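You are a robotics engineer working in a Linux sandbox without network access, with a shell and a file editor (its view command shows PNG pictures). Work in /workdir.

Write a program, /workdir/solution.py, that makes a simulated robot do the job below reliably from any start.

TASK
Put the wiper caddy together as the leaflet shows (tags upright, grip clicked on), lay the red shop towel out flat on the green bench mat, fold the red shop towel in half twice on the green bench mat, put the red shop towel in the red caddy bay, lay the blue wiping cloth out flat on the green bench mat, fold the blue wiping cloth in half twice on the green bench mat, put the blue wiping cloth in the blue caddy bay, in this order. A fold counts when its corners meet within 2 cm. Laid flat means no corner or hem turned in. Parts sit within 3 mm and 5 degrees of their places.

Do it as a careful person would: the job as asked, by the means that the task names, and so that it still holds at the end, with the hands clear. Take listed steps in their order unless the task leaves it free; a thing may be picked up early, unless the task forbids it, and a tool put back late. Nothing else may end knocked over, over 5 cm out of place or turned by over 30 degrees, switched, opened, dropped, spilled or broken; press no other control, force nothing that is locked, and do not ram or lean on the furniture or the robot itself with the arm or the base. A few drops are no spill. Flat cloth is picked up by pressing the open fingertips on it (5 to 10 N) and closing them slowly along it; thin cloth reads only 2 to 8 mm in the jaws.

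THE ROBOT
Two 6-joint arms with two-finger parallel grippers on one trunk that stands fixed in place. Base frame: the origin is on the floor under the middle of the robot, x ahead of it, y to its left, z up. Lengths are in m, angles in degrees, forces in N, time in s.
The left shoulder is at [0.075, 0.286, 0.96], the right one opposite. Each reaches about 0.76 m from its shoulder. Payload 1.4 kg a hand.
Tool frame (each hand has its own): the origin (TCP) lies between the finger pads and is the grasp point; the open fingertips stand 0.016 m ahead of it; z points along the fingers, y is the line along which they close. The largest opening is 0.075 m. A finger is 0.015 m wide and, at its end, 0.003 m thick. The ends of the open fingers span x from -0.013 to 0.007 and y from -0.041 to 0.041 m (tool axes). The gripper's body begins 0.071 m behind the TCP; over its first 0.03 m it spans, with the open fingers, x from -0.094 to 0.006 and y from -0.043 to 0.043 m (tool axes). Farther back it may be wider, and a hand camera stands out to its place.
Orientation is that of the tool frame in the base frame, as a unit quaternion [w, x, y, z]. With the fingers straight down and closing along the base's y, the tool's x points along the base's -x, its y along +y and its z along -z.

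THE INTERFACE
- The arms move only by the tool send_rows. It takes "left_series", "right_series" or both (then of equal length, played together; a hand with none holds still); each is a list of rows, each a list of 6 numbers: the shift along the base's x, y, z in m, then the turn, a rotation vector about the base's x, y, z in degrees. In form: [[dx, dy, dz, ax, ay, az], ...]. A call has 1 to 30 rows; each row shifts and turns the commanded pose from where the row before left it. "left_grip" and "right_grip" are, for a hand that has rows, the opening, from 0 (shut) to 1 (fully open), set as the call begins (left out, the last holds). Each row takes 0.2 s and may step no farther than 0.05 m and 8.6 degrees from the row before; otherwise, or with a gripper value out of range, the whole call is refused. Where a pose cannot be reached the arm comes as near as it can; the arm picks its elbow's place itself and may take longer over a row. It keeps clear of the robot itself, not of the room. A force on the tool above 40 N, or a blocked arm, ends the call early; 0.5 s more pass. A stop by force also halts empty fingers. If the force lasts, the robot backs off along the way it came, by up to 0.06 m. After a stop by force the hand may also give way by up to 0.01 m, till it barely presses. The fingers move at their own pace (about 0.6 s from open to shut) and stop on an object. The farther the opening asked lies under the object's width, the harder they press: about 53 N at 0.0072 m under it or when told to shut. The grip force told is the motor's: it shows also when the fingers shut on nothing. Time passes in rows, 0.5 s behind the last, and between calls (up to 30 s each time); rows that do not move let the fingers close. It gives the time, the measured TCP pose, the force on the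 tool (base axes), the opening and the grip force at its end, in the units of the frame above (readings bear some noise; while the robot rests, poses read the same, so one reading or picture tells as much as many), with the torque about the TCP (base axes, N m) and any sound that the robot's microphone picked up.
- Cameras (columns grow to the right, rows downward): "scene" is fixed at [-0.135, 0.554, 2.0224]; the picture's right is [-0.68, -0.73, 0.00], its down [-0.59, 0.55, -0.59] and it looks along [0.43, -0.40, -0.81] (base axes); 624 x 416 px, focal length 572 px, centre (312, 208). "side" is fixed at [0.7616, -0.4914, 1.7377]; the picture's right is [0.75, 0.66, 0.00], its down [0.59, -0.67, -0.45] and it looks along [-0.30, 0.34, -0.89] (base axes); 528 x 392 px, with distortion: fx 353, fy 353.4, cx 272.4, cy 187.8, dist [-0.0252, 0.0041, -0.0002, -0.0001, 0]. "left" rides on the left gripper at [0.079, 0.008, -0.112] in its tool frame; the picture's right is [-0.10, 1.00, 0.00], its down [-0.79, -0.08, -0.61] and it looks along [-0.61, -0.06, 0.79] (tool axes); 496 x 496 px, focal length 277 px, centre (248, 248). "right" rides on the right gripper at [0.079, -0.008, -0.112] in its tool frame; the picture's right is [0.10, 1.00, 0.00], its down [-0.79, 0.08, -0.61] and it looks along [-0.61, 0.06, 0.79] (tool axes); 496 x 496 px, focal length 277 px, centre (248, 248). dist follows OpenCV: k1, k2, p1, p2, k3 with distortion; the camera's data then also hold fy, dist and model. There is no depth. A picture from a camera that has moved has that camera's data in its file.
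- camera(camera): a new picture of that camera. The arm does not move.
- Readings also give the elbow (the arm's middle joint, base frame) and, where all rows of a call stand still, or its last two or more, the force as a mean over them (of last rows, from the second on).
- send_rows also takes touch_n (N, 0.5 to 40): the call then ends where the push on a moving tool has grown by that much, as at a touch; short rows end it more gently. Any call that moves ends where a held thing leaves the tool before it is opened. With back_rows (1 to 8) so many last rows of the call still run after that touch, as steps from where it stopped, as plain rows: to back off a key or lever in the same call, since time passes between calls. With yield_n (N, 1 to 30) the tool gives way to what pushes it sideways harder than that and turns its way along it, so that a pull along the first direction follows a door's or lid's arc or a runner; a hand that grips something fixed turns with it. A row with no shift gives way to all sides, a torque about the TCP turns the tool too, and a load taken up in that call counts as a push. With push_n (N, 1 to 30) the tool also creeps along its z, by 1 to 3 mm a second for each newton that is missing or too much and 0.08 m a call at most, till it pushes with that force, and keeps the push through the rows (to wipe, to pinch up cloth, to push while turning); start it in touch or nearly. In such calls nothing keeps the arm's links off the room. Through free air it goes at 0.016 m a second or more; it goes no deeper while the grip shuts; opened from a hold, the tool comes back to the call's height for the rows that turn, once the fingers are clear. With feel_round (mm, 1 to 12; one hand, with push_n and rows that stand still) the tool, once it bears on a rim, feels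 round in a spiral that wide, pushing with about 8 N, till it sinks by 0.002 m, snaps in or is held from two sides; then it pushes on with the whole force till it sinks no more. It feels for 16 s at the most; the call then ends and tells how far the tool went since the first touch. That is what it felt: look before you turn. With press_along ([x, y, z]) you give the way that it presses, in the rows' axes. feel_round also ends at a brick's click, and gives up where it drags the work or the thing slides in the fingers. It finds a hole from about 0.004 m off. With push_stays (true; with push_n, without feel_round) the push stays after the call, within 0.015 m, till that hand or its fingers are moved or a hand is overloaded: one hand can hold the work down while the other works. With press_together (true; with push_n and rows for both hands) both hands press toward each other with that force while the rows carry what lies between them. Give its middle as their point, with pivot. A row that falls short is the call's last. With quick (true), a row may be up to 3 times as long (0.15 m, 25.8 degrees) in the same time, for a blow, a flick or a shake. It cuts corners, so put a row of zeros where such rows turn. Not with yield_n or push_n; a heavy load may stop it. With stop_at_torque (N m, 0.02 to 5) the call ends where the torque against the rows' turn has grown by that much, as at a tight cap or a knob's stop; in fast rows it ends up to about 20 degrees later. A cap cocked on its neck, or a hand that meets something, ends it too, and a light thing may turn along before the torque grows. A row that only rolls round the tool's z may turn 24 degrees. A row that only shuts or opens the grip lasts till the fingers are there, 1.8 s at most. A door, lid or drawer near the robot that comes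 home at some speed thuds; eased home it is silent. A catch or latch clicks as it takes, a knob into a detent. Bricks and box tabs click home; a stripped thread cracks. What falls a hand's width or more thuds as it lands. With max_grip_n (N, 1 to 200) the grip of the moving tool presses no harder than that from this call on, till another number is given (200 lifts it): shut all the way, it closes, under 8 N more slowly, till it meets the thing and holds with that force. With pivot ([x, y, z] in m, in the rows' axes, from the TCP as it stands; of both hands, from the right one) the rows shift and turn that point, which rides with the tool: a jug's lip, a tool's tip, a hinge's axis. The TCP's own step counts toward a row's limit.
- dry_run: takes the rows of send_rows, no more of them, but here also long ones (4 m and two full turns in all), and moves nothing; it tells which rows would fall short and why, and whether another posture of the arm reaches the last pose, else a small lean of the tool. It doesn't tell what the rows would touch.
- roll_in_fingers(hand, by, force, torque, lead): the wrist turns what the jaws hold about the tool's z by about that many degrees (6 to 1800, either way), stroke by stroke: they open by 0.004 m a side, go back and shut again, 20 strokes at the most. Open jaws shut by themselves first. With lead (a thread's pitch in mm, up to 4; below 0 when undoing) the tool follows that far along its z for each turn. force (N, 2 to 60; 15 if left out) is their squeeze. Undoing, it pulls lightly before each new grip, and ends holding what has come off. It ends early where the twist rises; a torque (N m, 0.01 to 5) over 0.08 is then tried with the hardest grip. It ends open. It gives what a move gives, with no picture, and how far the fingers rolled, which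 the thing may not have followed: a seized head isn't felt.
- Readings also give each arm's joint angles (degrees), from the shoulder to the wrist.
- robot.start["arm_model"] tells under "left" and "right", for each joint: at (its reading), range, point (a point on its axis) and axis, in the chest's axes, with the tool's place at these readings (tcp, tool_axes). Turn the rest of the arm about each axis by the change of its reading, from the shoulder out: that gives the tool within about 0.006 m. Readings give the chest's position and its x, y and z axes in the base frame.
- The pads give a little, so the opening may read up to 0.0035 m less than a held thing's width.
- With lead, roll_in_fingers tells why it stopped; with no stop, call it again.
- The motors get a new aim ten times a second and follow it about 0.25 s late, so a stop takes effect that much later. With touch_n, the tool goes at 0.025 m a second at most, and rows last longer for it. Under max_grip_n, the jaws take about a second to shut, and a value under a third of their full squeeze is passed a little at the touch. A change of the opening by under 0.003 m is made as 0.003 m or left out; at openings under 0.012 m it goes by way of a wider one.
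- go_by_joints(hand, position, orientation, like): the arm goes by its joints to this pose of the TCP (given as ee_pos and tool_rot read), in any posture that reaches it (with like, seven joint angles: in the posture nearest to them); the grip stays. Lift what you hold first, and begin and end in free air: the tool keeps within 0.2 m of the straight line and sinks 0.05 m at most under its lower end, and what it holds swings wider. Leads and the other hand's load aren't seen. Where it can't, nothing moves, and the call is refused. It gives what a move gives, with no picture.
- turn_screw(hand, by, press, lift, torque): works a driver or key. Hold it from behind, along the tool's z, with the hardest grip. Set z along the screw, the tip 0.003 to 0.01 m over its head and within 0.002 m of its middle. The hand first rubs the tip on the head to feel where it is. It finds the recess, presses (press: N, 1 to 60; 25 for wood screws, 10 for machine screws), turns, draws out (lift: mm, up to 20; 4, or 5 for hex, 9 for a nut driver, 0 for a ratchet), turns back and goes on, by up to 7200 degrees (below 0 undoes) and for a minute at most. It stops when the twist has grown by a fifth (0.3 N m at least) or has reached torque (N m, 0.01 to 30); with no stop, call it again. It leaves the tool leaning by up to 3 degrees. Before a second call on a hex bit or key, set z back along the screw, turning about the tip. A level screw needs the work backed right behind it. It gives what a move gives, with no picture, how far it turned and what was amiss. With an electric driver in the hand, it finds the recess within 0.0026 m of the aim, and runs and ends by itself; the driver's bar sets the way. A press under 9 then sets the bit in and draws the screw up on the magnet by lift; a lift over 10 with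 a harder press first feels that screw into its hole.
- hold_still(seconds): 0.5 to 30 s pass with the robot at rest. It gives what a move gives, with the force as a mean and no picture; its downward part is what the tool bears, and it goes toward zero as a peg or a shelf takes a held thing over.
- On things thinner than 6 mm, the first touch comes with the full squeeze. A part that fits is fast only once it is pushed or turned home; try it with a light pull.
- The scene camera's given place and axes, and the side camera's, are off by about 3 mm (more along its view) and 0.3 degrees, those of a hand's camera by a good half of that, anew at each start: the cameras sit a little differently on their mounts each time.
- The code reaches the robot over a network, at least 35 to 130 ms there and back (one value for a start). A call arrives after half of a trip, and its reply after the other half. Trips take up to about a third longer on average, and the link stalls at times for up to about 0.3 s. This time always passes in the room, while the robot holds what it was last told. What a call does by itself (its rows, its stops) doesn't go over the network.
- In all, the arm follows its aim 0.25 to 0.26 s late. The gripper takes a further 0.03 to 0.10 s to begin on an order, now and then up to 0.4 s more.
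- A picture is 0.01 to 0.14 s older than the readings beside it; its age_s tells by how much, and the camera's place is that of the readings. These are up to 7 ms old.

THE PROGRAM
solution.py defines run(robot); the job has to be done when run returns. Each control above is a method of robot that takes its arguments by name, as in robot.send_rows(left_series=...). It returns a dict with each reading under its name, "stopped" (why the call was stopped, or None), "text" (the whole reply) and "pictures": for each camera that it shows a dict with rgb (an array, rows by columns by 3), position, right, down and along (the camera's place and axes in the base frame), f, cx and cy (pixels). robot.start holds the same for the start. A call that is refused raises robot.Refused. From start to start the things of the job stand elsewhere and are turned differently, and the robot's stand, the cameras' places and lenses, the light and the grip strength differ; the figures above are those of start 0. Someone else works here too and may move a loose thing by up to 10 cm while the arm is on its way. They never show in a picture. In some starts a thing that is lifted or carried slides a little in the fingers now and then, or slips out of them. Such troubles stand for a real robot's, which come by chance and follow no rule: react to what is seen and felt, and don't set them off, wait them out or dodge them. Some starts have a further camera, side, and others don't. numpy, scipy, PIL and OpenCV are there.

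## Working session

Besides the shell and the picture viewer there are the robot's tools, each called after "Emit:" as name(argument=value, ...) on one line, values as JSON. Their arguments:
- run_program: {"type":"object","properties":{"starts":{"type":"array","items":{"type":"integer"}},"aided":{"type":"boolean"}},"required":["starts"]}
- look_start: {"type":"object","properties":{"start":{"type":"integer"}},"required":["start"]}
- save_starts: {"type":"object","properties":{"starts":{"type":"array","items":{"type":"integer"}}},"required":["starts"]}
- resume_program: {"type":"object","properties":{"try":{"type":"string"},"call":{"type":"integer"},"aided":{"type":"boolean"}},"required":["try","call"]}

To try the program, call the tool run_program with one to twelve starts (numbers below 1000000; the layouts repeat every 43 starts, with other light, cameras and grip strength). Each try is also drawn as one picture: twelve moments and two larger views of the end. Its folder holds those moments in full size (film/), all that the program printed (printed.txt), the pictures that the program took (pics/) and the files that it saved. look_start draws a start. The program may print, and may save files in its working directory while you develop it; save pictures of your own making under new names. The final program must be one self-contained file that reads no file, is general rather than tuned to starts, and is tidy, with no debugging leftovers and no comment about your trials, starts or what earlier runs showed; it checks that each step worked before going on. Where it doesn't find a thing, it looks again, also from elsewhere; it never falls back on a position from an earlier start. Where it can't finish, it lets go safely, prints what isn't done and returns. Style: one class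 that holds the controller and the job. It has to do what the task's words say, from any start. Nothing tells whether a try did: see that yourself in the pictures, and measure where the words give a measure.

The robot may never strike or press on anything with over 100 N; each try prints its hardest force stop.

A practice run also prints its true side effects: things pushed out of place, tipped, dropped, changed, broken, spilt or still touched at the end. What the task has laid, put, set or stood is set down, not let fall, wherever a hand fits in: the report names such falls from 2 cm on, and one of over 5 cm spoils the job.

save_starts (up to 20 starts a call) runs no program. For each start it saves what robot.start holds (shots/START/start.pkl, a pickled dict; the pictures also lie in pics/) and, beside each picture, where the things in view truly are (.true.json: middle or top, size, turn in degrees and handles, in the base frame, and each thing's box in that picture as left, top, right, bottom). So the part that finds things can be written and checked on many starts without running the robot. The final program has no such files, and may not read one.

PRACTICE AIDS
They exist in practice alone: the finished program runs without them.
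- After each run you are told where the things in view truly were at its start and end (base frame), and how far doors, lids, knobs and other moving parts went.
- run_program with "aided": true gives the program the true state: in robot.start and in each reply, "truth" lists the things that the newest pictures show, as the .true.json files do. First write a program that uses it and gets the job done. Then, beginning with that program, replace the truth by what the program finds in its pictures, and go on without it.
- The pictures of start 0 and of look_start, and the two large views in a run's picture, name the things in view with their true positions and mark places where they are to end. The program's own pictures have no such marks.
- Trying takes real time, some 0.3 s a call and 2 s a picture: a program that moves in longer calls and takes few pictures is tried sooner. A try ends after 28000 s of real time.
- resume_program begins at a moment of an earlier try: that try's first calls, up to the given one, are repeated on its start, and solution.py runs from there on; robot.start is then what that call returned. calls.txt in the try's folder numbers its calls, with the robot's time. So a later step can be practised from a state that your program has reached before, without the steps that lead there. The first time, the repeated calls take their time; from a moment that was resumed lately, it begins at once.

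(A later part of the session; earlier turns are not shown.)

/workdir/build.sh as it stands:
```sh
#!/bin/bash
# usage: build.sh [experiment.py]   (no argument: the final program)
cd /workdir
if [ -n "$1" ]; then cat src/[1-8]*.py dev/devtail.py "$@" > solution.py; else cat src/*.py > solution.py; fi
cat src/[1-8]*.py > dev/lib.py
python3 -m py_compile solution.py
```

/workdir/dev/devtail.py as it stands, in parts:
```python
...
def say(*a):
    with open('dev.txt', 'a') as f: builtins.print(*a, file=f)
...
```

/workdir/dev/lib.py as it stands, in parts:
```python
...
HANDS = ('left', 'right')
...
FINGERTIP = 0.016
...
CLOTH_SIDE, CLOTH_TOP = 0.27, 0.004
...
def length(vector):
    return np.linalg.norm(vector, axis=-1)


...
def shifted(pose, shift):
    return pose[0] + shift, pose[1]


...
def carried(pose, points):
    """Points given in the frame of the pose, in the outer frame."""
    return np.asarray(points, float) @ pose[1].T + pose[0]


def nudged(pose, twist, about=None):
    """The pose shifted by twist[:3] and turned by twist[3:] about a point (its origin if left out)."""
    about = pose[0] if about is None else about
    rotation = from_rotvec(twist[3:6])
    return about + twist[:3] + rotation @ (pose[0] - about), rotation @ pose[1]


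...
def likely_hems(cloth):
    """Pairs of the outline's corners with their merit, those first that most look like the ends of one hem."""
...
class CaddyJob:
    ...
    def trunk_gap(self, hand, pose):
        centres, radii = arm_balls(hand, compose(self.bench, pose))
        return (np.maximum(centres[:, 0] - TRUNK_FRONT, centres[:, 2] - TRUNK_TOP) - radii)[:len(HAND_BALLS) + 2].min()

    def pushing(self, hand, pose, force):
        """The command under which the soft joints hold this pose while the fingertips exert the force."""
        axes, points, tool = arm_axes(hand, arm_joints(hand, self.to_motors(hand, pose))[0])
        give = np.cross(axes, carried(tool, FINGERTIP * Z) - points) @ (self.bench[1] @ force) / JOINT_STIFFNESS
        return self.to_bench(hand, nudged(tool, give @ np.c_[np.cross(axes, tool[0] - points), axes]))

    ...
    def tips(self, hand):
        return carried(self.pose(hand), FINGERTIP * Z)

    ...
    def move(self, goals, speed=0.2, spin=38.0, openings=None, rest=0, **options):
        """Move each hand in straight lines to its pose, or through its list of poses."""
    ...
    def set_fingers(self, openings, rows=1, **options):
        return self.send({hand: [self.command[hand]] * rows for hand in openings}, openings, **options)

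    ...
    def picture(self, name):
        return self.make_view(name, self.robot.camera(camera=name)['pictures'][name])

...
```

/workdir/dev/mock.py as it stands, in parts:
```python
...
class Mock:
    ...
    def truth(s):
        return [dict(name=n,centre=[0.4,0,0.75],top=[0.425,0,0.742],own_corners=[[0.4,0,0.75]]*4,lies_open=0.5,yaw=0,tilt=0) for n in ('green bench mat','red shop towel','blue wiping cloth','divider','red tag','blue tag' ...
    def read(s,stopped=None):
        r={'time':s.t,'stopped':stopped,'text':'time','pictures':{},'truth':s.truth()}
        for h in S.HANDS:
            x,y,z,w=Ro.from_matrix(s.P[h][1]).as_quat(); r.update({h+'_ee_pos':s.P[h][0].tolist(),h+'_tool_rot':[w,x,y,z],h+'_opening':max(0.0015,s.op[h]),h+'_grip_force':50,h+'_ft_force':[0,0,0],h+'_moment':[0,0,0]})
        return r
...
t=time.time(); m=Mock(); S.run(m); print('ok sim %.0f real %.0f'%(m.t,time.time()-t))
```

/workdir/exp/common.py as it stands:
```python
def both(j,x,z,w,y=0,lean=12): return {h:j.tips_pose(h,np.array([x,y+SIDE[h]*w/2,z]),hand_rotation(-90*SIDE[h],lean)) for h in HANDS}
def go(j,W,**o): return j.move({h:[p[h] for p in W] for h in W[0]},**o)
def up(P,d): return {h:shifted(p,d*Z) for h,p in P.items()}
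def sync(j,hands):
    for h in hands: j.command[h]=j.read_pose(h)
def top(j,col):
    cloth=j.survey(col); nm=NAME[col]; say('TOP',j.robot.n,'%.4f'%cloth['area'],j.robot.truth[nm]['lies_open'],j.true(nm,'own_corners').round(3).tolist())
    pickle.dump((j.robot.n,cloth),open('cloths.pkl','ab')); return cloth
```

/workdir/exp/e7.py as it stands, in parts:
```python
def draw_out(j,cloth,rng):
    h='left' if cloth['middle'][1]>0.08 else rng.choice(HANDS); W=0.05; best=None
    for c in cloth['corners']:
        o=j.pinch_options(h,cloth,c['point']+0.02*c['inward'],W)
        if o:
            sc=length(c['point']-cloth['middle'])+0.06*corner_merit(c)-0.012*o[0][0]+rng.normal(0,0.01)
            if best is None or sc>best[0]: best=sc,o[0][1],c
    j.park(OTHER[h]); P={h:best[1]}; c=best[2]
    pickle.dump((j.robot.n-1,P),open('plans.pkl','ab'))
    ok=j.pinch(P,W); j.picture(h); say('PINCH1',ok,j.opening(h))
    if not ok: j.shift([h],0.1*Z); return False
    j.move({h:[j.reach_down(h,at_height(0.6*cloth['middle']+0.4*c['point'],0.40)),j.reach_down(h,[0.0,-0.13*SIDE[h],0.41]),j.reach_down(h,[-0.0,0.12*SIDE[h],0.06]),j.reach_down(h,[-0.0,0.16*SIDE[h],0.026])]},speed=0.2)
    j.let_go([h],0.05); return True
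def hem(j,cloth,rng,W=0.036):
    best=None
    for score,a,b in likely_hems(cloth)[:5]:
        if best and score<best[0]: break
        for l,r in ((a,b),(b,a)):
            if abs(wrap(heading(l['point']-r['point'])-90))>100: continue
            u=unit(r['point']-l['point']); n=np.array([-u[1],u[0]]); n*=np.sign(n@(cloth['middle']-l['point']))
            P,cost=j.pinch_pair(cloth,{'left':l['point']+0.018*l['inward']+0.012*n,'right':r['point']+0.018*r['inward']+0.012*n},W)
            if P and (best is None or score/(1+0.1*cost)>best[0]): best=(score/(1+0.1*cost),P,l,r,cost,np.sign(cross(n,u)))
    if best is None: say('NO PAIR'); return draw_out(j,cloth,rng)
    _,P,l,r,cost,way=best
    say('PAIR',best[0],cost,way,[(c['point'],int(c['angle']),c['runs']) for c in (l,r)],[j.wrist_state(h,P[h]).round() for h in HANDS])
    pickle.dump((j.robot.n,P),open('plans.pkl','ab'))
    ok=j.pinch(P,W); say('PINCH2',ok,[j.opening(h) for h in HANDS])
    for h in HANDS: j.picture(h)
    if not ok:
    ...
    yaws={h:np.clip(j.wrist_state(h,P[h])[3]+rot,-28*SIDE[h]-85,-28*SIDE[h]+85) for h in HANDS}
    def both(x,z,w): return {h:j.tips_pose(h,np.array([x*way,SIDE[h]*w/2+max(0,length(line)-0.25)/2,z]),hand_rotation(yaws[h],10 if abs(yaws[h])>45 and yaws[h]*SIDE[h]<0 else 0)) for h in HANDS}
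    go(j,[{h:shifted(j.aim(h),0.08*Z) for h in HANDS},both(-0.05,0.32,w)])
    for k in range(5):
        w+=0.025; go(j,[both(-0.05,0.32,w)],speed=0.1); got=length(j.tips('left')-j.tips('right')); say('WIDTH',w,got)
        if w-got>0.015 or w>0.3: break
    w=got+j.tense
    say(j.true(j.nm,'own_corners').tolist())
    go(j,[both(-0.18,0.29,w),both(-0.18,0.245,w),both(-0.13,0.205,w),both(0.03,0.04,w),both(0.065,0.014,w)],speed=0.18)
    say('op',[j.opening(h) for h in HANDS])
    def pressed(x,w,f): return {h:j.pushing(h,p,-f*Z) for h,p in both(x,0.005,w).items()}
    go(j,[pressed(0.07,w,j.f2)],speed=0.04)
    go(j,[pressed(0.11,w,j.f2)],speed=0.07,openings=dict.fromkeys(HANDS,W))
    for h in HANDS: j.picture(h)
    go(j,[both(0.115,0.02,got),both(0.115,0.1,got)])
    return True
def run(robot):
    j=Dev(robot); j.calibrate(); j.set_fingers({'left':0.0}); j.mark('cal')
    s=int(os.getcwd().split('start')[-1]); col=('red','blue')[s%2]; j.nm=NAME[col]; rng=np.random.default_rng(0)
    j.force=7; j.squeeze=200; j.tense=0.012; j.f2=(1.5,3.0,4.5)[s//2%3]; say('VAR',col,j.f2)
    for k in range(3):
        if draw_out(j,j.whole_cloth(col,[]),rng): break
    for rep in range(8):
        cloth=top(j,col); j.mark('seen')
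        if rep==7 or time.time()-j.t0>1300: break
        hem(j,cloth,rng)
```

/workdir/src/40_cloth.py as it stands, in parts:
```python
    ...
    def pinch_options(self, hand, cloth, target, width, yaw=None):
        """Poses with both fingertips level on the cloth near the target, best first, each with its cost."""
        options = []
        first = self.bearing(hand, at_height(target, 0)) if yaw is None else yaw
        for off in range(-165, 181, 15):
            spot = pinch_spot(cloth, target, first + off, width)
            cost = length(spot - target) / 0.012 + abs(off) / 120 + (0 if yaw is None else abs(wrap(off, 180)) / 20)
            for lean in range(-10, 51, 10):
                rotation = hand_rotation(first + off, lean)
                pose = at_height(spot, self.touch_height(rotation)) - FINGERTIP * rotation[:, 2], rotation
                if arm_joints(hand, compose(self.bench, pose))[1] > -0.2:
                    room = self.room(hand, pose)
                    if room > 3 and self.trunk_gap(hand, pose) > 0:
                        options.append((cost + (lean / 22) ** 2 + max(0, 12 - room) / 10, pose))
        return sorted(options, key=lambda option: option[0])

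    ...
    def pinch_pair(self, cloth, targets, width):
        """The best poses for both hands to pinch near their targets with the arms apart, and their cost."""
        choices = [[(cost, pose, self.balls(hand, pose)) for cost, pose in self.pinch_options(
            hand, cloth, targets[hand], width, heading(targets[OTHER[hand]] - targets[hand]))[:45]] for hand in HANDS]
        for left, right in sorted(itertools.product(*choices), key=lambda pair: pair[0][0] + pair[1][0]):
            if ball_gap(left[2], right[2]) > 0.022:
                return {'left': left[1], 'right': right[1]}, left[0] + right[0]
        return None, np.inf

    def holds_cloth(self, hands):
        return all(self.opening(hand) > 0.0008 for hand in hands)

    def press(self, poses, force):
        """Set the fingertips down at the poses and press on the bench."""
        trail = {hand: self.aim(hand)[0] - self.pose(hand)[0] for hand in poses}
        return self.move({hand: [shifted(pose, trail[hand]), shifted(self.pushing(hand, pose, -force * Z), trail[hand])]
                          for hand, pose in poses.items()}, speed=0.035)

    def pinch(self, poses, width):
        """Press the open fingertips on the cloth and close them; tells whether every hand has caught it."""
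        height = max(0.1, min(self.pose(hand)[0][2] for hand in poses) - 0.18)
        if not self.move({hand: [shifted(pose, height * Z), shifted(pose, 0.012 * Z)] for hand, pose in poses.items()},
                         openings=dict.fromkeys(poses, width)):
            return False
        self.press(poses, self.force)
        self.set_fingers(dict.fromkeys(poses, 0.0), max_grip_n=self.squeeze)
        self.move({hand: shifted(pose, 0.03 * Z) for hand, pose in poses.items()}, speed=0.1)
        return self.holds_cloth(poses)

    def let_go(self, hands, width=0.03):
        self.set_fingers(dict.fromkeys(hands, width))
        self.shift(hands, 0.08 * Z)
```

```bash
cd /workdir && python3 - <<'E'
s=open('src/40_cloth.py').read()
s=s.replace("self.trunk_gap(hand, pose) > 0:","self.trunk_gap(hand, pose) > 0.035:")
s=s.replace("> 0.022:","> 0.03:")
a=s.index("    def pinch(self"); b=s.index("    def let_go")
s=s[:a]+'''    def pinch(self, poses, width):
        """Press the open fingertips on the cloth and close them; tells whether every hand has caught it."""
        height = max(0.1, min(self.pose(hand)[0][2] for hand in poses) - 0.18)
        route = {hand: [shifted(pose, height * Z), shifted(pose, 0.012 * Z)] for hand, pose in poses.items()}
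        for attempt in range(3):
            if not self.move(route, openings=dict.fromkeys(route, width + 0.006 * attempt), max_grip_n=200):
                return False
            self.press({hand: poses[hand] for hand in route}, self.force)
            self.set_fingers(dict.fromkeys(route, 0.0), max_grip_n=self.squeeze)
            route = {hand: [shifted(pose, rise * Z) for rise in (0.02, 0.03, 0.012)]
                     for hand, pose in poses.items() if not self.holds_cloth([hand])}
            if not route:
                break
            self.move({hand: path[0] for hand, path in route.items()})
        self.move({hand: shifted(pose, 0.03 * Z) for hand, pose in poses.items()}, speed=0.1)
        return self.holds_cloth(poses)

'''+s[b:]
open('src/40_cloth.py','w').write(s)
s=open('exp/e7.py').read()
s=s.replace("def hem(j,cloth,rng,W=0.036):\n    best=None\n    for score,a,b in likely_hems(cloth)[:5]:","""def hem(j,cloth,rng):
    best=None; W=rng.choice([0.036,0.046]); H=rng.choice([0.016,0.024]); sweep=rng.choice([0,0.015]); tilt=rng.choice([0,2.5]); j.squeeze=int(rng.choice([15,200]))
    fresh=lambda c: 0.45 if any(length(c['point']-p)<0.07 for p in j.held) else 1
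    hems=sorted([(m*fresh(a)*fresh(b),a,b) for m,a,b in likely_hems(cloth)],key=lambda t:-t[0])
    for score,a,b in hems[:5]:""")
s=s.replace("+0.012*n","+(W/2+H-0.013)*n")
s=s.replace("    j.let_go([h],0.05); return True","    j.let_go([h],0.05); j.held=[j.tips(h)[:2]]; return True")
a=s.index("    go(j,[both(-0.18,0.29"); b=s.index("def run")
s=s[:a]+'''    if not j.holds_cloth(HANDS): say('LOST')
    drop=CLOTH_SIDE-W-H; end=CLOTH_SIDE/2-W-H-0.012
    go(j,[both(-0.18,0.29,w),both(-0.18,drop+0.02,w),both(-0.13,drop-0.02,w),both(end-0.03,0.04,w),both(end,0.025,w)],speed=0.18)
    def pressed(x,w,f,t=0): return {h:j.pushing(h,nudged(p,np.r_[0,0,0,0,np.radians(t)*way,0],carried(p,FINGERTIP*Z)),-f*Z) for h,p in both(x,0.005,w).items()}
    go(j,[both(end-sweep,0.007,w),pressed(end-sweep,w,j.f2,tilt)],speed=0.04)
    go(j,[pressed(end+W/2+0.012,w,j.f2,tilt)],speed=0.07,openings=dict.fromkeys(HANDS,W+0.004),max_grip_n=200)
    for h in HANDS: j.picture(h)
    j.held=[j.tips(h)[:2]+[0.03*way,0] for h in HANDS]
    go(j,[both(end+W/2+0.014,0.02,got),both(end+W/2+0.014,0.1,got)])
    say('LAID',j.robot.n,W,H,sweep,tilt,j.squeeze,way,j.robot.truth[j.nm]['lies_open'])
    return True
'''+s[b:]
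s=s.replace("j.f2=(1.5,3.0,4.5)[s//2%3]","j.f2=4.5; j.held=[]").replace("default_rng(0)","default_rng(s)").replace("range(8):","range(9):").replace("rep==7 or time.time()-j.t0>1300","rep==8 or time.time()-j.t0>1600")
open('exp/e7.py','w').write(s)
E
./build.sh exp/common.py exp/e7.py && python3 dev/mock.py 1
```

```text
ok sim 260 real 26
```

Emit:
run_program(starts=[12,13,14,15,16,17,18,19,20,21,22,23], aided=true)

```text
start 12: the program ran to its end; ended at 325 s after 217 calls; force stops 0; side effects: none; picture: runs/015_start12/film.png
truly, at the start (base frame, m): divider middle [0.31, -0.51, 0.788], turned -6.0 degrees; red tag middle [0.479, -0.507, 0.781], turned 5.0 degrees; blue tag middle [0.67, -0.414, 0.781], turned 12.0 degrees; carry grip middle [0.565, -0.155, 0.754], turned 166.0 degrees; red shop towel middle [0.29, 0.32, 0.761], its own corners [[0.331, 0.339, 0.741], [0.385, 0.285, 0.752], [0.196, 0.32, 0.742], [0.237, 0.397, 0.747]], 28% lying open; green bench mat top [0.375, -0.05, 0.742], turned -90.0 degrees; red caddy bay top [0.318, -0.355, 0.744], turned -90.0 degrees; blue wiping cloth middle [0.504, 0.309, 0.76], its own corners [[0.419, 0.313, 0.741], [0.452, 0.236, 0.741], [0.481, 0.221, 0.743], [0.548, 0.42, 0.741]], 22% lying open; blue caddy bay top [0.512, -0.355, 0.744], turned -90.0 degrees; divider stand middle [0.31, -0.51, 0.753], turned -6.0 degrees; wiper caddy middle [0.415, -0.351, 0.765], turned -90.0 degrees; first tag stand middle [0.479, -0.507, 0.753], turned 5.0 degrees
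truly, at the end (base frame, m): divider middle [0.31, -0.51, 0.788], turned -6.0 degrees; red tag middle [0.479, -0.507, 0.781], turned 5.0 degrees; blue tag middle [0.67, -0.414, 0.781], turned 12.0 degrees; carry grip middle [0.565, -0.155, 0.754], turned 166.0 degrees; red shop towel middle [0.359, -0.049, 0.746], its own corners [[0.411, 0.096, 0.746], [0.483, -0.155, 0.743], [0.254, -0.202, 0.751], [0.235, 0.065, 0.753]], 80% lying open; green bench mat top [0.375, -0.05, 0.742], turned -90.0 degrees; red caddy bay top [0.318, -0.355, 0.744], turned -90.0 degrees; blue wiping cloth middle [0.504, 0.309, 0.76], its own corners [[0.419, 0.313, 0.741], [0.452, 0.236, 0.741], [0.481, 0.221, 0.743], [0.548, 0.42, 0.741]], 22% lying open; blue caddy bay top [0.512, -0.355, 0.744], turned -90.0 degrees; wiper caddy middle [0.415, -0.351, 0.765], turned -90.0 degrees

start 13: the program ran to its end; ended at 275 s after 184 calls; force stops 0; side effects: none; picture: runs/015_start13/film.png
truly, at the start (base frame, m): divider middle [0.371, -0.51, 0.788], turned 1.0 degrees; red tag middle [0.523, -0.524, 0.781], turned 0.0 degrees; blue tag middle [0.722, -0.489, 0.781], turned 23.0 degrees; carry grip middle [0.62, -0.061, 0.753], turned 115.0 degrees; red shop towel middle [0.372, 0.242, 0.757], its own corners [[0.409, 0.259, 0.741], [0.454, 0.201, 0.743], [0.275, 0.244, 0.741], [0.325, 0.312, 0.741]], 24% lying open; green bench mat top [0.425, -0.05, 0.742], turned -90.0 degrees; red caddy bay top [0.368, -0.355, 0.744], turned -90.0 degrees; blue wiping cloth middle [0.59, 0.275, 0.763], its own corners [[0.53, 0.265, 0.741], [0.567, 0.183, 0.741], [0.581, 0.192, 0.761], [0.611, 0.396, 0.741]], 22% lying open; blue caddy bay top [0.562, -0.355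, 0.744], turned -90.0 degrees; divider stand middle [0.371, -0.51, 0.753], turned 1.0 degrees; wiper caddy middle [0.465, -0.351, 0.765], turned -90.0 degrees; first tag stand middle [0.523, -0.524, 0.753], turned 0.0 degrees
truly, at the end (base frame, m): divider middle [0.371, -0.51, 0.788], turned 1.0 degrees; red tag middle [0.523, -0.524, 0.781], turned 0.0 degrees; blue tag middle [0.722, -0.489, 0.781], turned 23.0 degrees; carry grip middle [0.62, -0.061, 0.753], turned 115.0 degrees; red shop towel middle [0.372, 0.242, 0.757], its own corners [[0.409, 0.259, 0.741], [0.454, 0.201, 0.743], [0.275, 0.244, 0.741], [0.325, 0.312, 0.741]], 24% lying open; green bench mat top [0.425, -0.05, 0.742], turned -90.0 degrees; red caddy bay top [0.368, -0.355, 0.744], turned -90.0 degrees; blue wiping cloth middle [0.405, -0.054, 0.745], its own corners [[0.27, -0.192, 0.743], [0.521, -0.176, 0.743], [0.537, 0.082, 0.752], [0.276, 0.076, 0.743]], 92% lying open; blue caddy bay top [0.562, -0.355, 0.744], turned -90.0 degrees; wiper caddy middle [0.465, -0.351, 0.765], turned -90.0 degrees

start 14: the program ran to its end; ended at 304 s after 191 calls; force stops 0; side effects: none; picture: runs/015_start14/film.png
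truly, at the start (base frame, m): divider middle [0.361, -0.467, 0.788], turned 13.0 degrees; red tag middle [0.522, -0.456, 0.781], turned 11.0 degrees; blue tag middle [0.618, -0.507, 0.781], turned 32.0 degrees; carry grip middle [0.62, -0.082, 0.753], turned -92.0 degrees; red shop towel middle [0.349, 0.325, 0.758], its own corners [[0.38, 0.355, 0.741], [0.425, 0.322, 0.771], [0.268, 0.285, 0.741], [0.272, 0.383, 0.741]], 28% lying open; green bench mat top [0.425, 0.0, 0.742], turned -90.0 degrees; red caddy bay top [0.368, -0.305, 0.744], turned -90.0 degrees; blue wiping cloth middle [0.629, 0.34, 0.76], its own corners [[0.548, 0.323, 0.741], [0.607, 0.247, 0.743], [0.596, 0.247, 0.754], [0.646, 0.466, 0.741]], 24% lying open; blue caddy bay top [0.562, -0.305, 0.744], turned -90.0 degrees; divider stand middle [0.361, -0.467, 0.753], turned 13.0 degrees; first tag stand middle [0.522, -0.456, 0.753], turned 11.0 degrees; wiper caddy middle [0.465, -0.301, 0.765], turned -90.0 degrees; second tag stand middle [0.618, -0.507, 0.753], turned 32.0 degrees
truly, at the end (base frame, m): divider middle [0.361, -0.467, 0.788], turned 13.0 degrees; red tag middle [0.522, -0.456, 0.781], turned 11.0 degrees; blue tag middle [0.618, -0.507, 0.781], turned 32.0 degrees; carry grip middle [0.62, -0.082, 0.753], turned -92.0 degrees; red shop towel middle [0.454, 0.0, 0.745], its own corners [[0.575, -0.135, 0.743], [0.409, -0.136, 0.744], [0.406, 0.139, 0.743], [0.573, 0.136, 0.743]], 81% lying open; green bench mat top [0.425, 0.0, 0.742], turned -90.0 degrees; red caddy bay top [0.368, -0.305, 0.744], turned -90.0 degrees; blue wiping cloth middle [0.629, 0.34, 0.76], its own corners [[0.548, 0.323, 0.741], [0.607, 0.247, 0.743], [0.596, 0.247, 0.754], [0.646, 0.466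, 0.741]], 24% lying open; blue caddy bay top [0.562, -0.305, 0.744], turned -90.0 degrees; divider stand middle [0.361, -0.467, 0.753], turned 13.0 degrees; wiper caddy middle [0.465, -0.301, 0.765], turned -90.0 degrees; first tag stand middle [0.522, -0.456, 0.753], turned 11.0 degrees; leaflet middle [0.817, 0.01, 0.873], turned -79.0 degrees; second tag stand middle [0.618, -0.507, 0.753], turned 32.0 degrees

start 15: the program ran to its end; ended at 305 s after 192 calls; force stops 0; side effects: none; picture: runs/015_start15/film.png
truly, at the start (base frame, m): divider middle [0.359, -0.469, 0.788], turned -3.0 degrees; red tag middle [0.514, -0.452, 0.781], turned -2.0 degrees; blue tag middle [0.667, -0.447, 0.781], turned -8.0 degrees; carry grip middle [0.628, -0.066, 0.753], turned -89.0 degrees; red shop towel middle [0.373, 0.269, 0.756], its own corners [[0.406, 0.252, 0.741], [0.431, 0.199, 0.743], [0.281, 0.306, 0.741], [0.35, 0.364, 0.749]], 26% lying open; green bench mat top [0.425, 0.0, 0.742], turned -90.0 degrees; red caddy bay top [0.368, -0.305, 0.744], turned -90.0 degrees; blue wiping cloth middle [0.604, 0.3, 0.757], its own corners [[0.538, 0.275, 0.741], [0.624, 0.214, 0.741], [0.59, 0.188, 0.781], [0.567, 0.423, 0.741]], 28% lying open; blue caddy bay top [0.562, -0.305, 0.744], turned -90.0 degrees; divider stand middle [0.359, -0.469, 0.753], turned -3.0 degrees; first tag stand middle [0.514, -0.452, 0.753], turned -2.0 degrees; wiper caddy middle [0.465, -0.301, 0.765], turned -90.0 degrees
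truly, at the end (base frame, m): divider middle [0.359, -0.469, 0.788], turned -3.0 degrees; red tag middle [0.514, -0.452, 0.781], turned -2.0 degrees; blue tag middle [0.667, -0.447, 0.781], turned -8.0 degrees; carry grip middle [0.628, -0.066, 0.753], turned -89.0 degrees; red shop towel middle [0.373, 0.269, 0.756], its own corners [[0.406, 0.252, 0.741], [0.431, 0.199, 0.743], [0.281, 0.306, 0.741], [0.35, 0.364, 0.749]], 26% lying open; green bench mat top [0.425, 0.0, 0.742], turned -90.0 degrees; red caddy bay top [0.368, -0.305, 0.744], turned -90.0 degrees; blue wiping cloth middle [0.454, 0.001, 0.745], its own corners [[0.579, 0.14, 0.743], [0.572, -0.124, 0.743], [0.401, -0.136, 0.743], [0.367, 0.136, 0.749]], 81% lying open; blue caddy bay top [0.562, -0.305, 0.744], turned -90.0 degrees; divider stand middle [0.359, -0.469, 0.753], turned -3.0 degrees; wiper caddy middle [0.465, -0.301, 0.765], turned -90.0 degrees; first tag stand middle [0.514, -0.452, 0.753], turned -2.0 degrees

start 16: the program ran to its end; ended at 329 s after 201 calls; force stops 0; side effects: none; picture: runs/015_start16/film.png
truly, at the start (base frame, m): divider middle [0.347, -0.5, 0.788], turned -6.0 degrees; red tag middle [0.522, -0.461, 0.781], turned -8.0 degrees; blue tag middle [0.747, -0.422, 0.781], turned -24.0 degrees; carry grip middle [0.632, -0.074, 0.753], turned -98.0 degrees; red shop towel middle [0.388, 0.307, 0.761], its own corners [[0.415, 0.32, 0.741], [0.474, 0.269, 0.751], [0.316, 0.315, 0.741], [0.346, 0.376, 0.742]], 25% lying open; green bench mat top [0.425, 0.0, 0.742], turned -90.0 degrees; red caddy bay top [0.368, -0.305, 0.744], turned -90.0 degrees; blue wiping cloth middle [0.578, 0.328, 0.762], its own corners [[0.511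, 0.318, 0.741], [0.573, 0.254, 0.744], [0.602, 0.239, 0.741], [0.564, 0.438, 0.741]], 21% lying open; blue caddy bay top [0.562, -0.305, 0.744], turned -90.0 degrees; divider stand middle [0.347, -0.5, 0.753], turned -6.0 degrees; first tag stand middle [0.522, -0.461, 0.753], turned -8.0 degrees; wiper caddy middle [0.465, -0.301, 0.765], turned -90.0 degrees
truly, at the end (base frame, m): divider middle [0.347, -0.5, 0.788], turned -6.0 degrees; red tag middle [0.522, -0.461, 0.781], turned -8.0 degrees; blue tag middle [0.747, -0.422, 0.781], turned -24.0 degrees; carry grip middle [0.632, -0.074, 0.753], turned -98.0 degrees; red shop towel middle [0.444, -0.009, 0.745], its own corners [[0.345, 0.134, 0.743], [0.58, 0.118, 0.744], [0.57, -0.153, 0.743], [0.313, -0.114, 0.744]], 89% lying open; green bench mat top [0.425, 0.0, 0.742], turned -90.0 degrees; red caddy bay top [0.368, -0.305, 0.744], turned -90.0 degrees; blue wiping cloth middle [0.578, 0.328, 0.762], its own corners [[0.511, 0.318, 0.741], [0.573, 0.254, 0.744], [0.602, 0.239, 0.741], [0.564, 0.438, 0.741]], 21% lying open; blue caddy bay top [0.562, -0.305, 0.744], turned -90.0 degrees; divider stand middle [0.347, -0.5, 0.753], turned -6.0 degrees; wiper caddy middle [0.465, -0.301, 0.765], turned -90.0 degrees; first tag stand middle [0.522, -0.461, 0.753], turned -8.0 degrees; leaflet middle [0.799, 0.082, 0.873], turned -95.0 degrees

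start 17: the program ran to its end; ended at 311 s after 191 calls; force stops 0; side effects: none; picture: runs/015_start17/film.png
truly, at the start (base frame, m): divider middle [0.376, -0.501, 0.788], turned -17.0 degrees; red tag middle [0.531, -0.478, 0.781], turned 6.0 degrees; blue tag middle [0.7, -0.463, 0.781], turned 10.0 degrees; carry grip middle [0.645, -0.106, 0.753], turned -87.0 degrees; red shop towel middle [0.342, 0.254, 0.758], its own corners [[0.38, 0.272, 0.741], [0.436, 0.223, 0.749], [0.245, 0.226, 0.741], [0.275, 0.318, 0.744]], 26% lying open; green bench mat top [0.425, 0.0, 0.742], turned -90.0 degrees; red caddy bay top [0.368, -0.305, 0.744], turned -90.0 degrees; blue wiping cloth middle [0.619, 0.35, 0.759], its own corners [[0.548, 0.334, 0.741], [0.597, 0.254, 0.741], [0.64, 0.32, 0.79], [0.618, 0.489, 0.741]], 27% lying open; blue caddy bay top [0.562, -0.305, 0.744], turned -90.0 degrees; divider stand middle [0.376, -0.501, 0.753], turned -17.0 degrees; wiper caddy middle [0.465, -0.301, 0.765], turned -90.0 degrees; first tag stand middle [0.531, -0.478, 0.753], turned 6.0 degrees
truly, at the end (base frame, m): divider middle [0.376, -0.501, 0.788], turned -17.0 degrees; red tag middle [0.531, -0.478, 0.781], turned 6.0 degrees; blue tag middle [0.7, -0.463, 0.781], turned 10.0 degrees; carry grip middle [0.645, -0.106, 0.753], turned -87.0 degrees; red shop towel middle [0.342, 0.254, 0.758], its own corners [[0.38, 0.272, 0.741], [0.436, 0.223, 0.749], [0.245, 0.226, 0.741], [0.275, 0.318, 0.744]], 26% lying open; green bench mat top [0.425, 0.0, 0.742], turned -90.0 degrees; red caddy bay top [0.368, -0.305, 0.744], turned -90.0 degrees; blue wiping cloth middle [0.45, -0.003, 0.746], its own corners [[0.558, 0.132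, 0.743], [0.574, -0.143, 0.743], [0.357, -0.139, 0.743], [0.339, 0.131, 0.746]], 80% lying open; blue caddy bay top [0.562, -0.305, 0.744], turned -90.0 degrees; divider stand middle [0.376, -0.501, 0.753], turned -17.0 degrees; wiper caddy middle [0.465, -0.301, 0.765], turned -90.0 degrees; first tag stand middle [0.531, -0.478, 0.753], turned 6.0 degrees; leaflet middle [0.811, -0.045, 0.873], turned -97.0 degrees

start 18: the program ran to its end; ended at 286 s after 186 calls; force stops 0; side effects: none; picture: runs/015_start18/film.png
truly, at the start (base frame, m): divider middle [0.362, -0.498, 0.788], turned -31.0 degrees; red tag middle [0.521, -0.488, 0.781], turned -33.0 degrees; blue tag middle [0.64, -0.473, 0.781], turned 18.0 degrees; carry grip middle [0.648, -0.059, 0.753], turned -90.0 degrees; red shop towel middle [0.395, 0.256, 0.758], its own corners [[0.43, 0.291, 0.741], [0.494, 0.235, 0.744], [0.296, 0.227, 0.741], [0.336, 0.323, 0.745]], 26% lying open; green bench mat top [0.425, 0.0, 0.742], turned -90.0 degrees; red caddy bay top [0.368, -0.305, 0.744], turned -90.0 degrees; blue wiping cloth middle [0.618, 0.336, 0.76], its own corners [[0.556, 0.306, 0.741], [0.622, 0.258, 0.741], [0.618, 0.234, 0.741], [0.581, 0.462, 0.741]], 27% lying open; blue caddy bay top [0.562, -0.305, 0.744], turned -90.0 degrees; divider stand middle [0.362, -0.498, 0.753], turned -31.0 degrees; first tag stand middle [0.521, -0.488, 0.753], turned -33.0 degrees; wiper caddy middle [0.465, -0.301, 0.765], turned -90.0 degrees; second tag stand middle [0.64, -0.473, 0.753], turned 18.0 degrees
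truly, at the end (base frame, m): divider middle [0.362, -0.498, 0.788], turned -31.0 degrees; red tag middle [0.521, -0.488, 0.781], turned -33.0 degrees; blue tag middle [0.64, -0.473, 0.781], turned 18.0 degrees; carry grip middle [0.648, -0.059, 0.753], turned -90.0 degrees; red shop towel middle [0.404, 0.002, 0.745], its own corners [[0.521, -0.142, 0.743], [0.487, 0.128, 0.745], [0.277, 0.146, 0.743], [0.269, -0.129, 0.743]], 86% lying open; green bench mat top [0.425, 0.0, 0.742], turned -90.0 degrees; red caddy bay top [0.368, -0.305, 0.744], turned -90.0 degrees; blue wiping cloth middle [0.618, 0.336, 0.76], its own corners [[0.556, 0.306, 0.741], [0.622, 0.258, 0.741], [0.618, 0.234, 0.741], [0.581, 0.462, 0.741]], 27% lying open; blue caddy bay top [0.562, -0.305, 0.744], turned -90.0 degrees; wiper caddy middle [0.465, -0.301, 0.765], turned -90.0 degrees

start 19: the program ran to its end; ended at 317 s after 200 calls; force stops 0; side effects: none; picture: runs/015_start19/film.png
truly, at the start (base frame, m): divider middle [0.359, -0.495, 0.788], turned -15.0 degrees; red tag middle [0.511, -0.503, 0.781], turned 9.0 degrees; blue tag middle [0.621, -0.5, 0.781], turned -18.0 degrees; carry grip middle [0.723, -0.252, 0.753], turned 149.0 degrees; red shop towel middle [0.368, 0.379, 0.76], its own corners [[0.397, 0.371, 0.741], [0.423, 0.304, 0.751], [0.291, 0.421, 0.741], [0.366, 0.458, 0.741]], 23% lying open; green bench mat top [0.425, 0.0, 0.742], turned -90.0 degrees; red caddy bay top [0.368, -0.305, 0.744], turned -90.0 degrees; blue wiping cloth middle [0.607, 0.29, 0.761], its own corners [[0.536, 0.251, 0.741], [0.594, 0.199, 0.741], [0.589, 0.2, 0.749], [0.591, 0.415, 0.741]], 25% lying open; blue caddy bay top [0.562, -0.305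, 0.744], turned -90.0 degrees; divider stand middle [0.359, -0.495, 0.753], turned -15.0 degrees; first tag stand middle [0.511, -0.503, 0.753], turned 9.0 degrees; wiper caddy middle [0.465, -0.301, 0.765], turned -90.0 degrees; second tag stand middle [0.621, -0.5, 0.753], turned -18.0 degrees; leaflet middle [0.753, 0.069, 0.873], turned -98.0 degrees
truly, at the end (base frame, m): divider middle [0.359, -0.495, 0.788], turned -15.0 degrees; red tag middle [0.511, -0.503, 0.781], turned 9.0 degrees; blue tag middle [0.621, -0.5, 0.781], turned -18.0 degrees; carry grip middle [0.723, -0.252, 0.753], turned 149.0 degrees; red shop towel middle [0.368, 0.379, 0.76], its own corners [[0.397, 0.371, 0.741], [0.423, 0.304, 0.751], [0.291, 0.421, 0.741], [0.366, 0.458, 0.741]], 23% lying open; green bench mat top [0.425, 0.0, 0.742], turned -90.0 degrees; red caddy bay top [0.368, -0.305, 0.744], turned -90.0 degrees; blue wiping cloth middle [0.399, 0.004, 0.745], its own corners [[0.269, -0.132, 0.743], [0.276, 0.146, 0.743], [0.459, 0.137, 0.745], [0.466, -0.137, 0.743]], 82% lying open; blue caddy bay top [0.562, -0.305, 0.744], turned -90.0 degrees; wiper caddy middle [0.465, -0.301, 0.765], turned -90.0 degrees

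start 20: the program ran to its end; ended at 293 s after 186 calls; force stops 0; side effects: none; picture: runs/015_start20/film.png
truly, at the start (base frame, m): divider middle [0.359, -0.457, 0.788], turned -5.0 degrees; red tag middle [0.522, -0.465, 0.781], turned 6.0 degrees; blue tag middle [0.7, -0.451, 0.781], turned 12.0 degrees; carry grip middle [0.628, -0.065, 0.753], turned -113.0 degrees; red shop towel middle [0.369, 0.265, 0.757], its own corners [[0.426, 0.285, 0.741], [0.463, 0.206, 0.748], [0.266, 0.299, 0.741], [0.375, 0.347, 0.741]], 28% lying open; green bench mat top [0.425, 0.0, 0.742], turned -90.0 degrees; red caddy bay top [0.368, -0.305, 0.744], turned -90.0 degrees; blue wiping cloth middle [0.592, 0.333, 0.759], its own corners [[0.525, 0.293, 0.741], [0.602, 0.241, 0.741], [0.606, 0.233, 0.759], [0.552, 0.44, 0.741]], 23% lying open; blue caddy bay top [0.562, -0.305, 0.744], turned -90.0 degrees; divider stand middle [0.359, -0.457, 0.753], turned -5.0 degrees; first tag stand middle [0.522, -0.465, 0.753], turned 6.0 degrees; wiper caddy middle [0.465, -0.301, 0.765], turned -90.0 degrees
truly, at the end (base frame, m): divider middle [0.359, -0.457, 0.788], turned -5.0 degrees; red tag middle [0.522, -0.465, 0.781], turned 6.0 degrees; blue tag middle [0.7, -0.451, 0.781], turned 12.0 degrees; carry grip middle [0.628, -0.065, 0.753], turned -113.0 degrees; red shop towel middle [0.402, -0.004, 0.745], its own corners [[0.272, -0.143, 0.743], [0.275, 0.13, 0.752], [0.49, 0.123, 0.757], [0.502, -0.14, 0.743]], 85% lying open; green bench mat top [0.425, 0.0, 0.742], turned -90.0 degrees; red caddy bay top [0.368, -0.305, 0.744], turned -90.0 degrees; blue wiping cloth middle [0.592, 0.333, 0.759], its own corners [[0.525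, 0.293, 0.741], [0.602, 0.241, 0.741], [0.606, 0.233, 0.759], [0.552, 0.44, 0.741]], 23% lying open; blue caddy bay top [0.562, -0.305, 0.744], turned -90.0 degrees; wiper caddy middle [0.465, -0.301, 0.765], turned -90.0 degrees

start 21: the program ran to its end; ended at 310 s after 188 calls; force stops 0; side effects: none; picture: runs/015_start21/film.png
truly, at the start (base frame, m): divider middle [0.361, -0.483, 0.788], turned 2.0 degrees; red tag middle [0.528, -0.46, 0.781], turned 3.0 degrees; blue tag middle [0.497, -0.539, 0.781], turned 24.0 degrees; carry grip middle [0.667, -0.129, 0.753], turned 82.0 degrees; red shop towel middle [0.335, 0.342, 0.76], its own corners [[0.377, 0.363, 0.741], [0.421, 0.295, 0.749], [0.246, 0.35, 0.741], [0.299, 0.415, 0.741]], 29% lying open; green bench mat top [0.425, 0.0, 0.742], turned -90.0 degrees; red caddy bay top [0.368, -0.305, 0.744], turned -90.0 degrees; blue wiping cloth middle [0.563, 0.36, 0.765], its own corners [[0.504, 0.358, 0.741], [0.537, 0.272, 0.748], [0.594, 0.306, 0.741], [0.555, 0.475, 0.741]], 19% lying open; blue caddy bay top [0.562, -0.305, 0.744], turned -90.0 degrees; divider stand middle [0.361, -0.483, 0.753], turned 2.0 degrees; second tag stand middle [0.497, -0.539, 0.753], turned 24.0 degrees; first tag stand middle [0.528, -0.46, 0.753], turned 3.0 degrees; wiper caddy middle [0.465, -0.301, 0.765], turned -90.0 degrees; return spring middle [0.435, -0.853, 0.746], turned -90.0 degrees; spacer sleeve middle [0.429, -0.94, 0.77], turned -90.0 degrees
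truly, at the end (base frame, m): divider middle [0.361, -0.483, 0.788], turned 2.0 degrees; red tag middle [0.528, -0.46, 0.781], turned 3.0 degrees; blue tag middle [0.497, -0.539, 0.781], turned 24.0 degrees; carry grip middle [0.667, -0.129, 0.753], turned 82.0 degrees; red shop towel middle [0.335, 0.342, 0.76], its own corners [[0.377, 0.363, 0.741], [0.421, 0.295, 0.749], [0.246, 0.35, 0.741], [0.299, 0.415, 0.741]], 29% lying open; green bench mat top [0.425, 0.0, 0.742], turned -90.0 degrees; red caddy bay top [0.368, -0.305, 0.744], turned -90.0 degrees; blue wiping cloth middle [0.405, 0.035, 0.75], its own corners [[0.302, 0.118, 0.753], [0.455, 0.142, 0.753], [0.494, -0.093, 0.747], [0.294, -0.062, 0.743]], 59% lying open; blue caddy bay top [0.562, -0.305, 0.744], turned -90.0 degrees; wiper caddy middle [0.465, -0.301, 0.765], turned -90.0 degrees

start 22: the program ran to its end; ended at 309 s after 194 calls; force stops 0; side effects: none; picture: runs/015_start22/film.png
truly, at the start (base frame, m): divider middle [0.363, -0.529, 0.788], turned -9.0 degrees; red tag middle [0.525, -0.547, 0.781], turned 6.0 degrees; blue tag middle [0.638, -0.542, 0.781], turned -36.0 degrees; carry grip middle [0.583, -0.148, 0.755], turned 73.0 degrees; red shop towel middle [0.353, 0.245, 0.756], its own corners [[0.402, 0.268, 0.741], [0.449, 0.199, 0.748], [0.276, 0.266, 0.741], [0.313, 0.334, 0.743]], 28% lying open; green bench mat top [0.425, -0.05, 0.742], turned -90.0 degrees; red caddy bay top [0.368, -0.355, 0.744], turned -90.0 degrees; blue wiping cloth middle [0.586, 0.285, 0.758], its own corners [[0.508, 0.271, 0.741], [0.557, 0.195, 0.741], [0.564, 0.18, 0.741], [0.6, 0.416, 0.741]], 27% lying open; blue caddy bay top [0.562, -0.355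, 0.744], turned -90.0 degrees; divider stand middle [0.363, -0.529, 0.753], turned -9.0 degrees; wiper caddy middle [0.465, -0.351, 0.765], turned -90.0 degrees; first tag stand middle [0.525, -0.547, 0.753], turned 6.0 degrees
truly, at the end (base frame, m): divider middle [0.363, -0.529, 0.788], turned -9.0 degrees; red tag middle [0.525, -0.547, 0.781], turned 6.0 degrees; blue tag middle [0.638, -0.542, 0.781], turned -36.0 degrees; carry grip middle [0.606, -0.138, 0.752], turned 103.0 degrees; red shop towel middle [0.41, -0.038, 0.749], its own corners [[0.461, -0.025, 0.745], [0.581, -0.067, 0.743], [0.362, -0.169, 0.744], [0.366, 0.041, 0.743]], 61% lying open; green bench mat top [0.425, -0.05, 0.742], turned -90.0 degrees; red caddy bay top [0.368, -0.355, 0.744], turned -90.0 degrees; blue wiping cloth middle [0.586, 0.285, 0.758], its own corners [[0.508, 0.271, 0.741], [0.557, 0.195, 0.741], [0.564, 0.18, 0.741], [0.6, 0.416, 0.741]], 27% lying open; blue caddy bay top [0.562, -0.355, 0.744], turned -90.0 degrees; divider stand middle [0.363, -0.529, 0.753], turned -9.0 degrees; wiper caddy middle [0.465, -0.351, 0.765], turned -90.0 degrees; first tag stand middle [0.525, -0.547, 0.753], turned 6.0 degrees; leaflet middle [0.789, -0.13, 0.873], turned -92.0 degrees

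start 23: the program ran to its end; ended at 332 s after 205 calls; force stops 0; side effects: none; picture: runs/015_start23/film.png
truly, at the start (base frame, m): divider middle [0.362, -0.478, 0.788], turned 16.0 degrees; red tag middle [0.513, -0.473, 0.781], turned 24.0 degrees; blue tag middle [0.663, -0.471, 0.781], turned -16.0 degrees; carry grip middle [0.613, -0.033, 0.754], turned -169.0 degrees; red shop towel middle [0.346, 0.32, 0.757], its own corners [[0.381, 0.359, 0.741], [0.445, 0.304, 0.75], [0.262, 0.306, 0.741], [0.285, 0.383, 0.742]], 27% lying open; green bench mat top [0.425, 0.0, 0.742], turned -90.0 degrees; red caddy bay top [0.368, -0.305, 0.744], turned -90.0 degrees; blue wiping cloth middle [0.575, 0.289, 0.761], its own corners [[0.511, 0.293, 0.741], [0.539, 0.204, 0.759], [0.601, 0.211, 0.741], [0.565, 0.384, 0.741]], 20% lying open; blue caddy bay top [0.562, -0.305, 0.744], turned -90.0 degrees; divider stand middle [0.362, -0.478, 0.753], turned 16.0 degrees; first tag stand middle [0.513, -0.473, 0.753], turned 24.0 degrees; wiper caddy middle [0.465, -0.301, 0.765], turned -90.0 degrees
truly, at the end (base frame, m): divider middle [0.362, -0.478, 0.788], turned 16.0 degrees; red tag middle [0.513, -0.473, 0.781], turned 24.0 degrees; blue tag middle [0.663, -0.471, 0.781], turned -16.0 degrees; carry grip middle [0.613, -0.033, 0.754], turned -169.0 degrees; red shop towel middle [0.346, 0.32, 0.757], its own corners [[0.381, 0.359, 0.741], [0.445, 0.304, 0.75], [0.262, 0.306, 0.741], [0.285, 0.383, 0.742]], 27% lying open; green bench mat top [0.425, 0.0, 0.742], turned -90.0 degrees; red caddy bay top [0.368, -0.305, 0.744], turned -90.0 degrees; blue wiping cloth middle [0.437, -0.004, 0.748], its own corners [[0.345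, -0.114, 0.746], [0.327, 0.111, 0.745], [0.559, 0.098, 0.743], [0.558, -0.125, 0.743]], 73% lying open; blue caddy bay top [0.562, -0.305, 0.744], turned -90.0 degrees; divider stand middle [0.362, -0.478, 0.753], turned 16.0 degrees; wiper caddy middle [0.465, -0.301, 0.765], turned -90.0 degrees; first tag stand middle [0.513, -0.473, 0.753], turned 24.0 degrees; leaflet middle [0.812, -0.054, 0.873], turned -89.0 degrees
```

```bash
cd /workdir; cat > dev/seq.sh <<'E'
for d in $(ls -dv runs/$1_start*); do grep -E '^(TOP|PINCH|NO PAIR|LOST)' $d/dev.txt | awk -v s=${d##*start} 'BEGIN{printf "%s: ",s} /^TOP/{printf " %.2f ", $4} /^LOST/{printf "L"} /^PINCH/{printf "%s%s",substr($1,6),substr($2,1,1)} END{print ""}'; done; cat runs/$1_start*/dev.txt | grep -E '>>' | cut -c1-130 | sed 's/[0-9.]\+/N/g' | sort | uniq -c | sort -rn | head
E
bash dev/seq.sh 015; python3 dev/tops.py 015 0.0028 9 12 13 14 15 16 17
```

```text
12: 1F1F1F 0.28 1T 0.28 2T 0.81 2T 0.79 2T 0.71 2T 0.82 2F 0.76 2T 0.75 2T 0.80 
13: 1T 0.31 2T 0.61 2T 0.85 2T 0.92 2T 0.83 2T 0.81 2T 0.85 2T 0.81 2T 0.92 
14: 1T 0.36 2T 0.79 2T 0.83 2T 0.85 2T 0.81 2T 0.81 2T 0.78 2T 0.80 2T 0.81 
15: 1T 0.30 2T 0.49 2T 0.59 2T 0.79 2T 0.81 2T 0.74 2T 0.75 2T 0.88 2T 0.81 
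16: 1T 0.25 2T 0.68 2T 0.86 2T 0.78 2T 0.81 2F 0.80 2T 0.86 2T 0.83 2T 0.89 
17: 1T 0.38 2T 0.66 2T 0.87 2T 0.80 2T 0.83 2T 0.94 2T 0.94 2T 0.82 2T 0.80 
18: 1T 0.39 2T 0.48 2T 0.66 2F 0.66 2T 0.77 2T 0.78 2T 0.91 2T 0.80 2T 0.86 
19: 1T 0.36 2T 0.59 2TL 0.37 2T 0.49 2T 0.73 2T 0.83 2T 0.87 2T 0.85 2T 0.82 
20: 1T 0.32 2T 0.41 2T 0.81 2T 0.73 2T 0.84 2T 0.81 2T 0.90 2T 0.83 2T 0.85 
21: 1T 0.20 2T 0.25 2T 0.50 2T 0.42 2T 0.44 2T 0.43 2T 0.56 2T 0.60 2T 0.59 
22: 1T 0.33 2T 0.47 2T 0.86 2T 0.84 2T 0.95 2T 0.81 2T 0.95 2TL 0.29 2T 0.61 
23: 1T 0.25 2T 0.34 2T 0.51 2T 0.86 2T 0.75 2T 0.52 2T 0.76 2T 0.79 2T 0.73 
      7     >> ['stopped in row N (right hand): the held thing left the tool; the commanded pose is now the measured one']
      6     >> ["left hand out of reach, approached as far as the arm can: row N (row N: the arm would meet the robot's body; short by N
      3     >> ['stopped in row N (left hand): the held thing left the tool; the commanded pose is now the measured one']
      1     >> ['left hand out of reach, approached as far as the arm can: row N (row N: joint N at its end (N is at the shoulder); shor
      1     >> ["left hand out of reach, approached as far as the arm can: row N (row N: the arm can't take that pose from this posture;
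```

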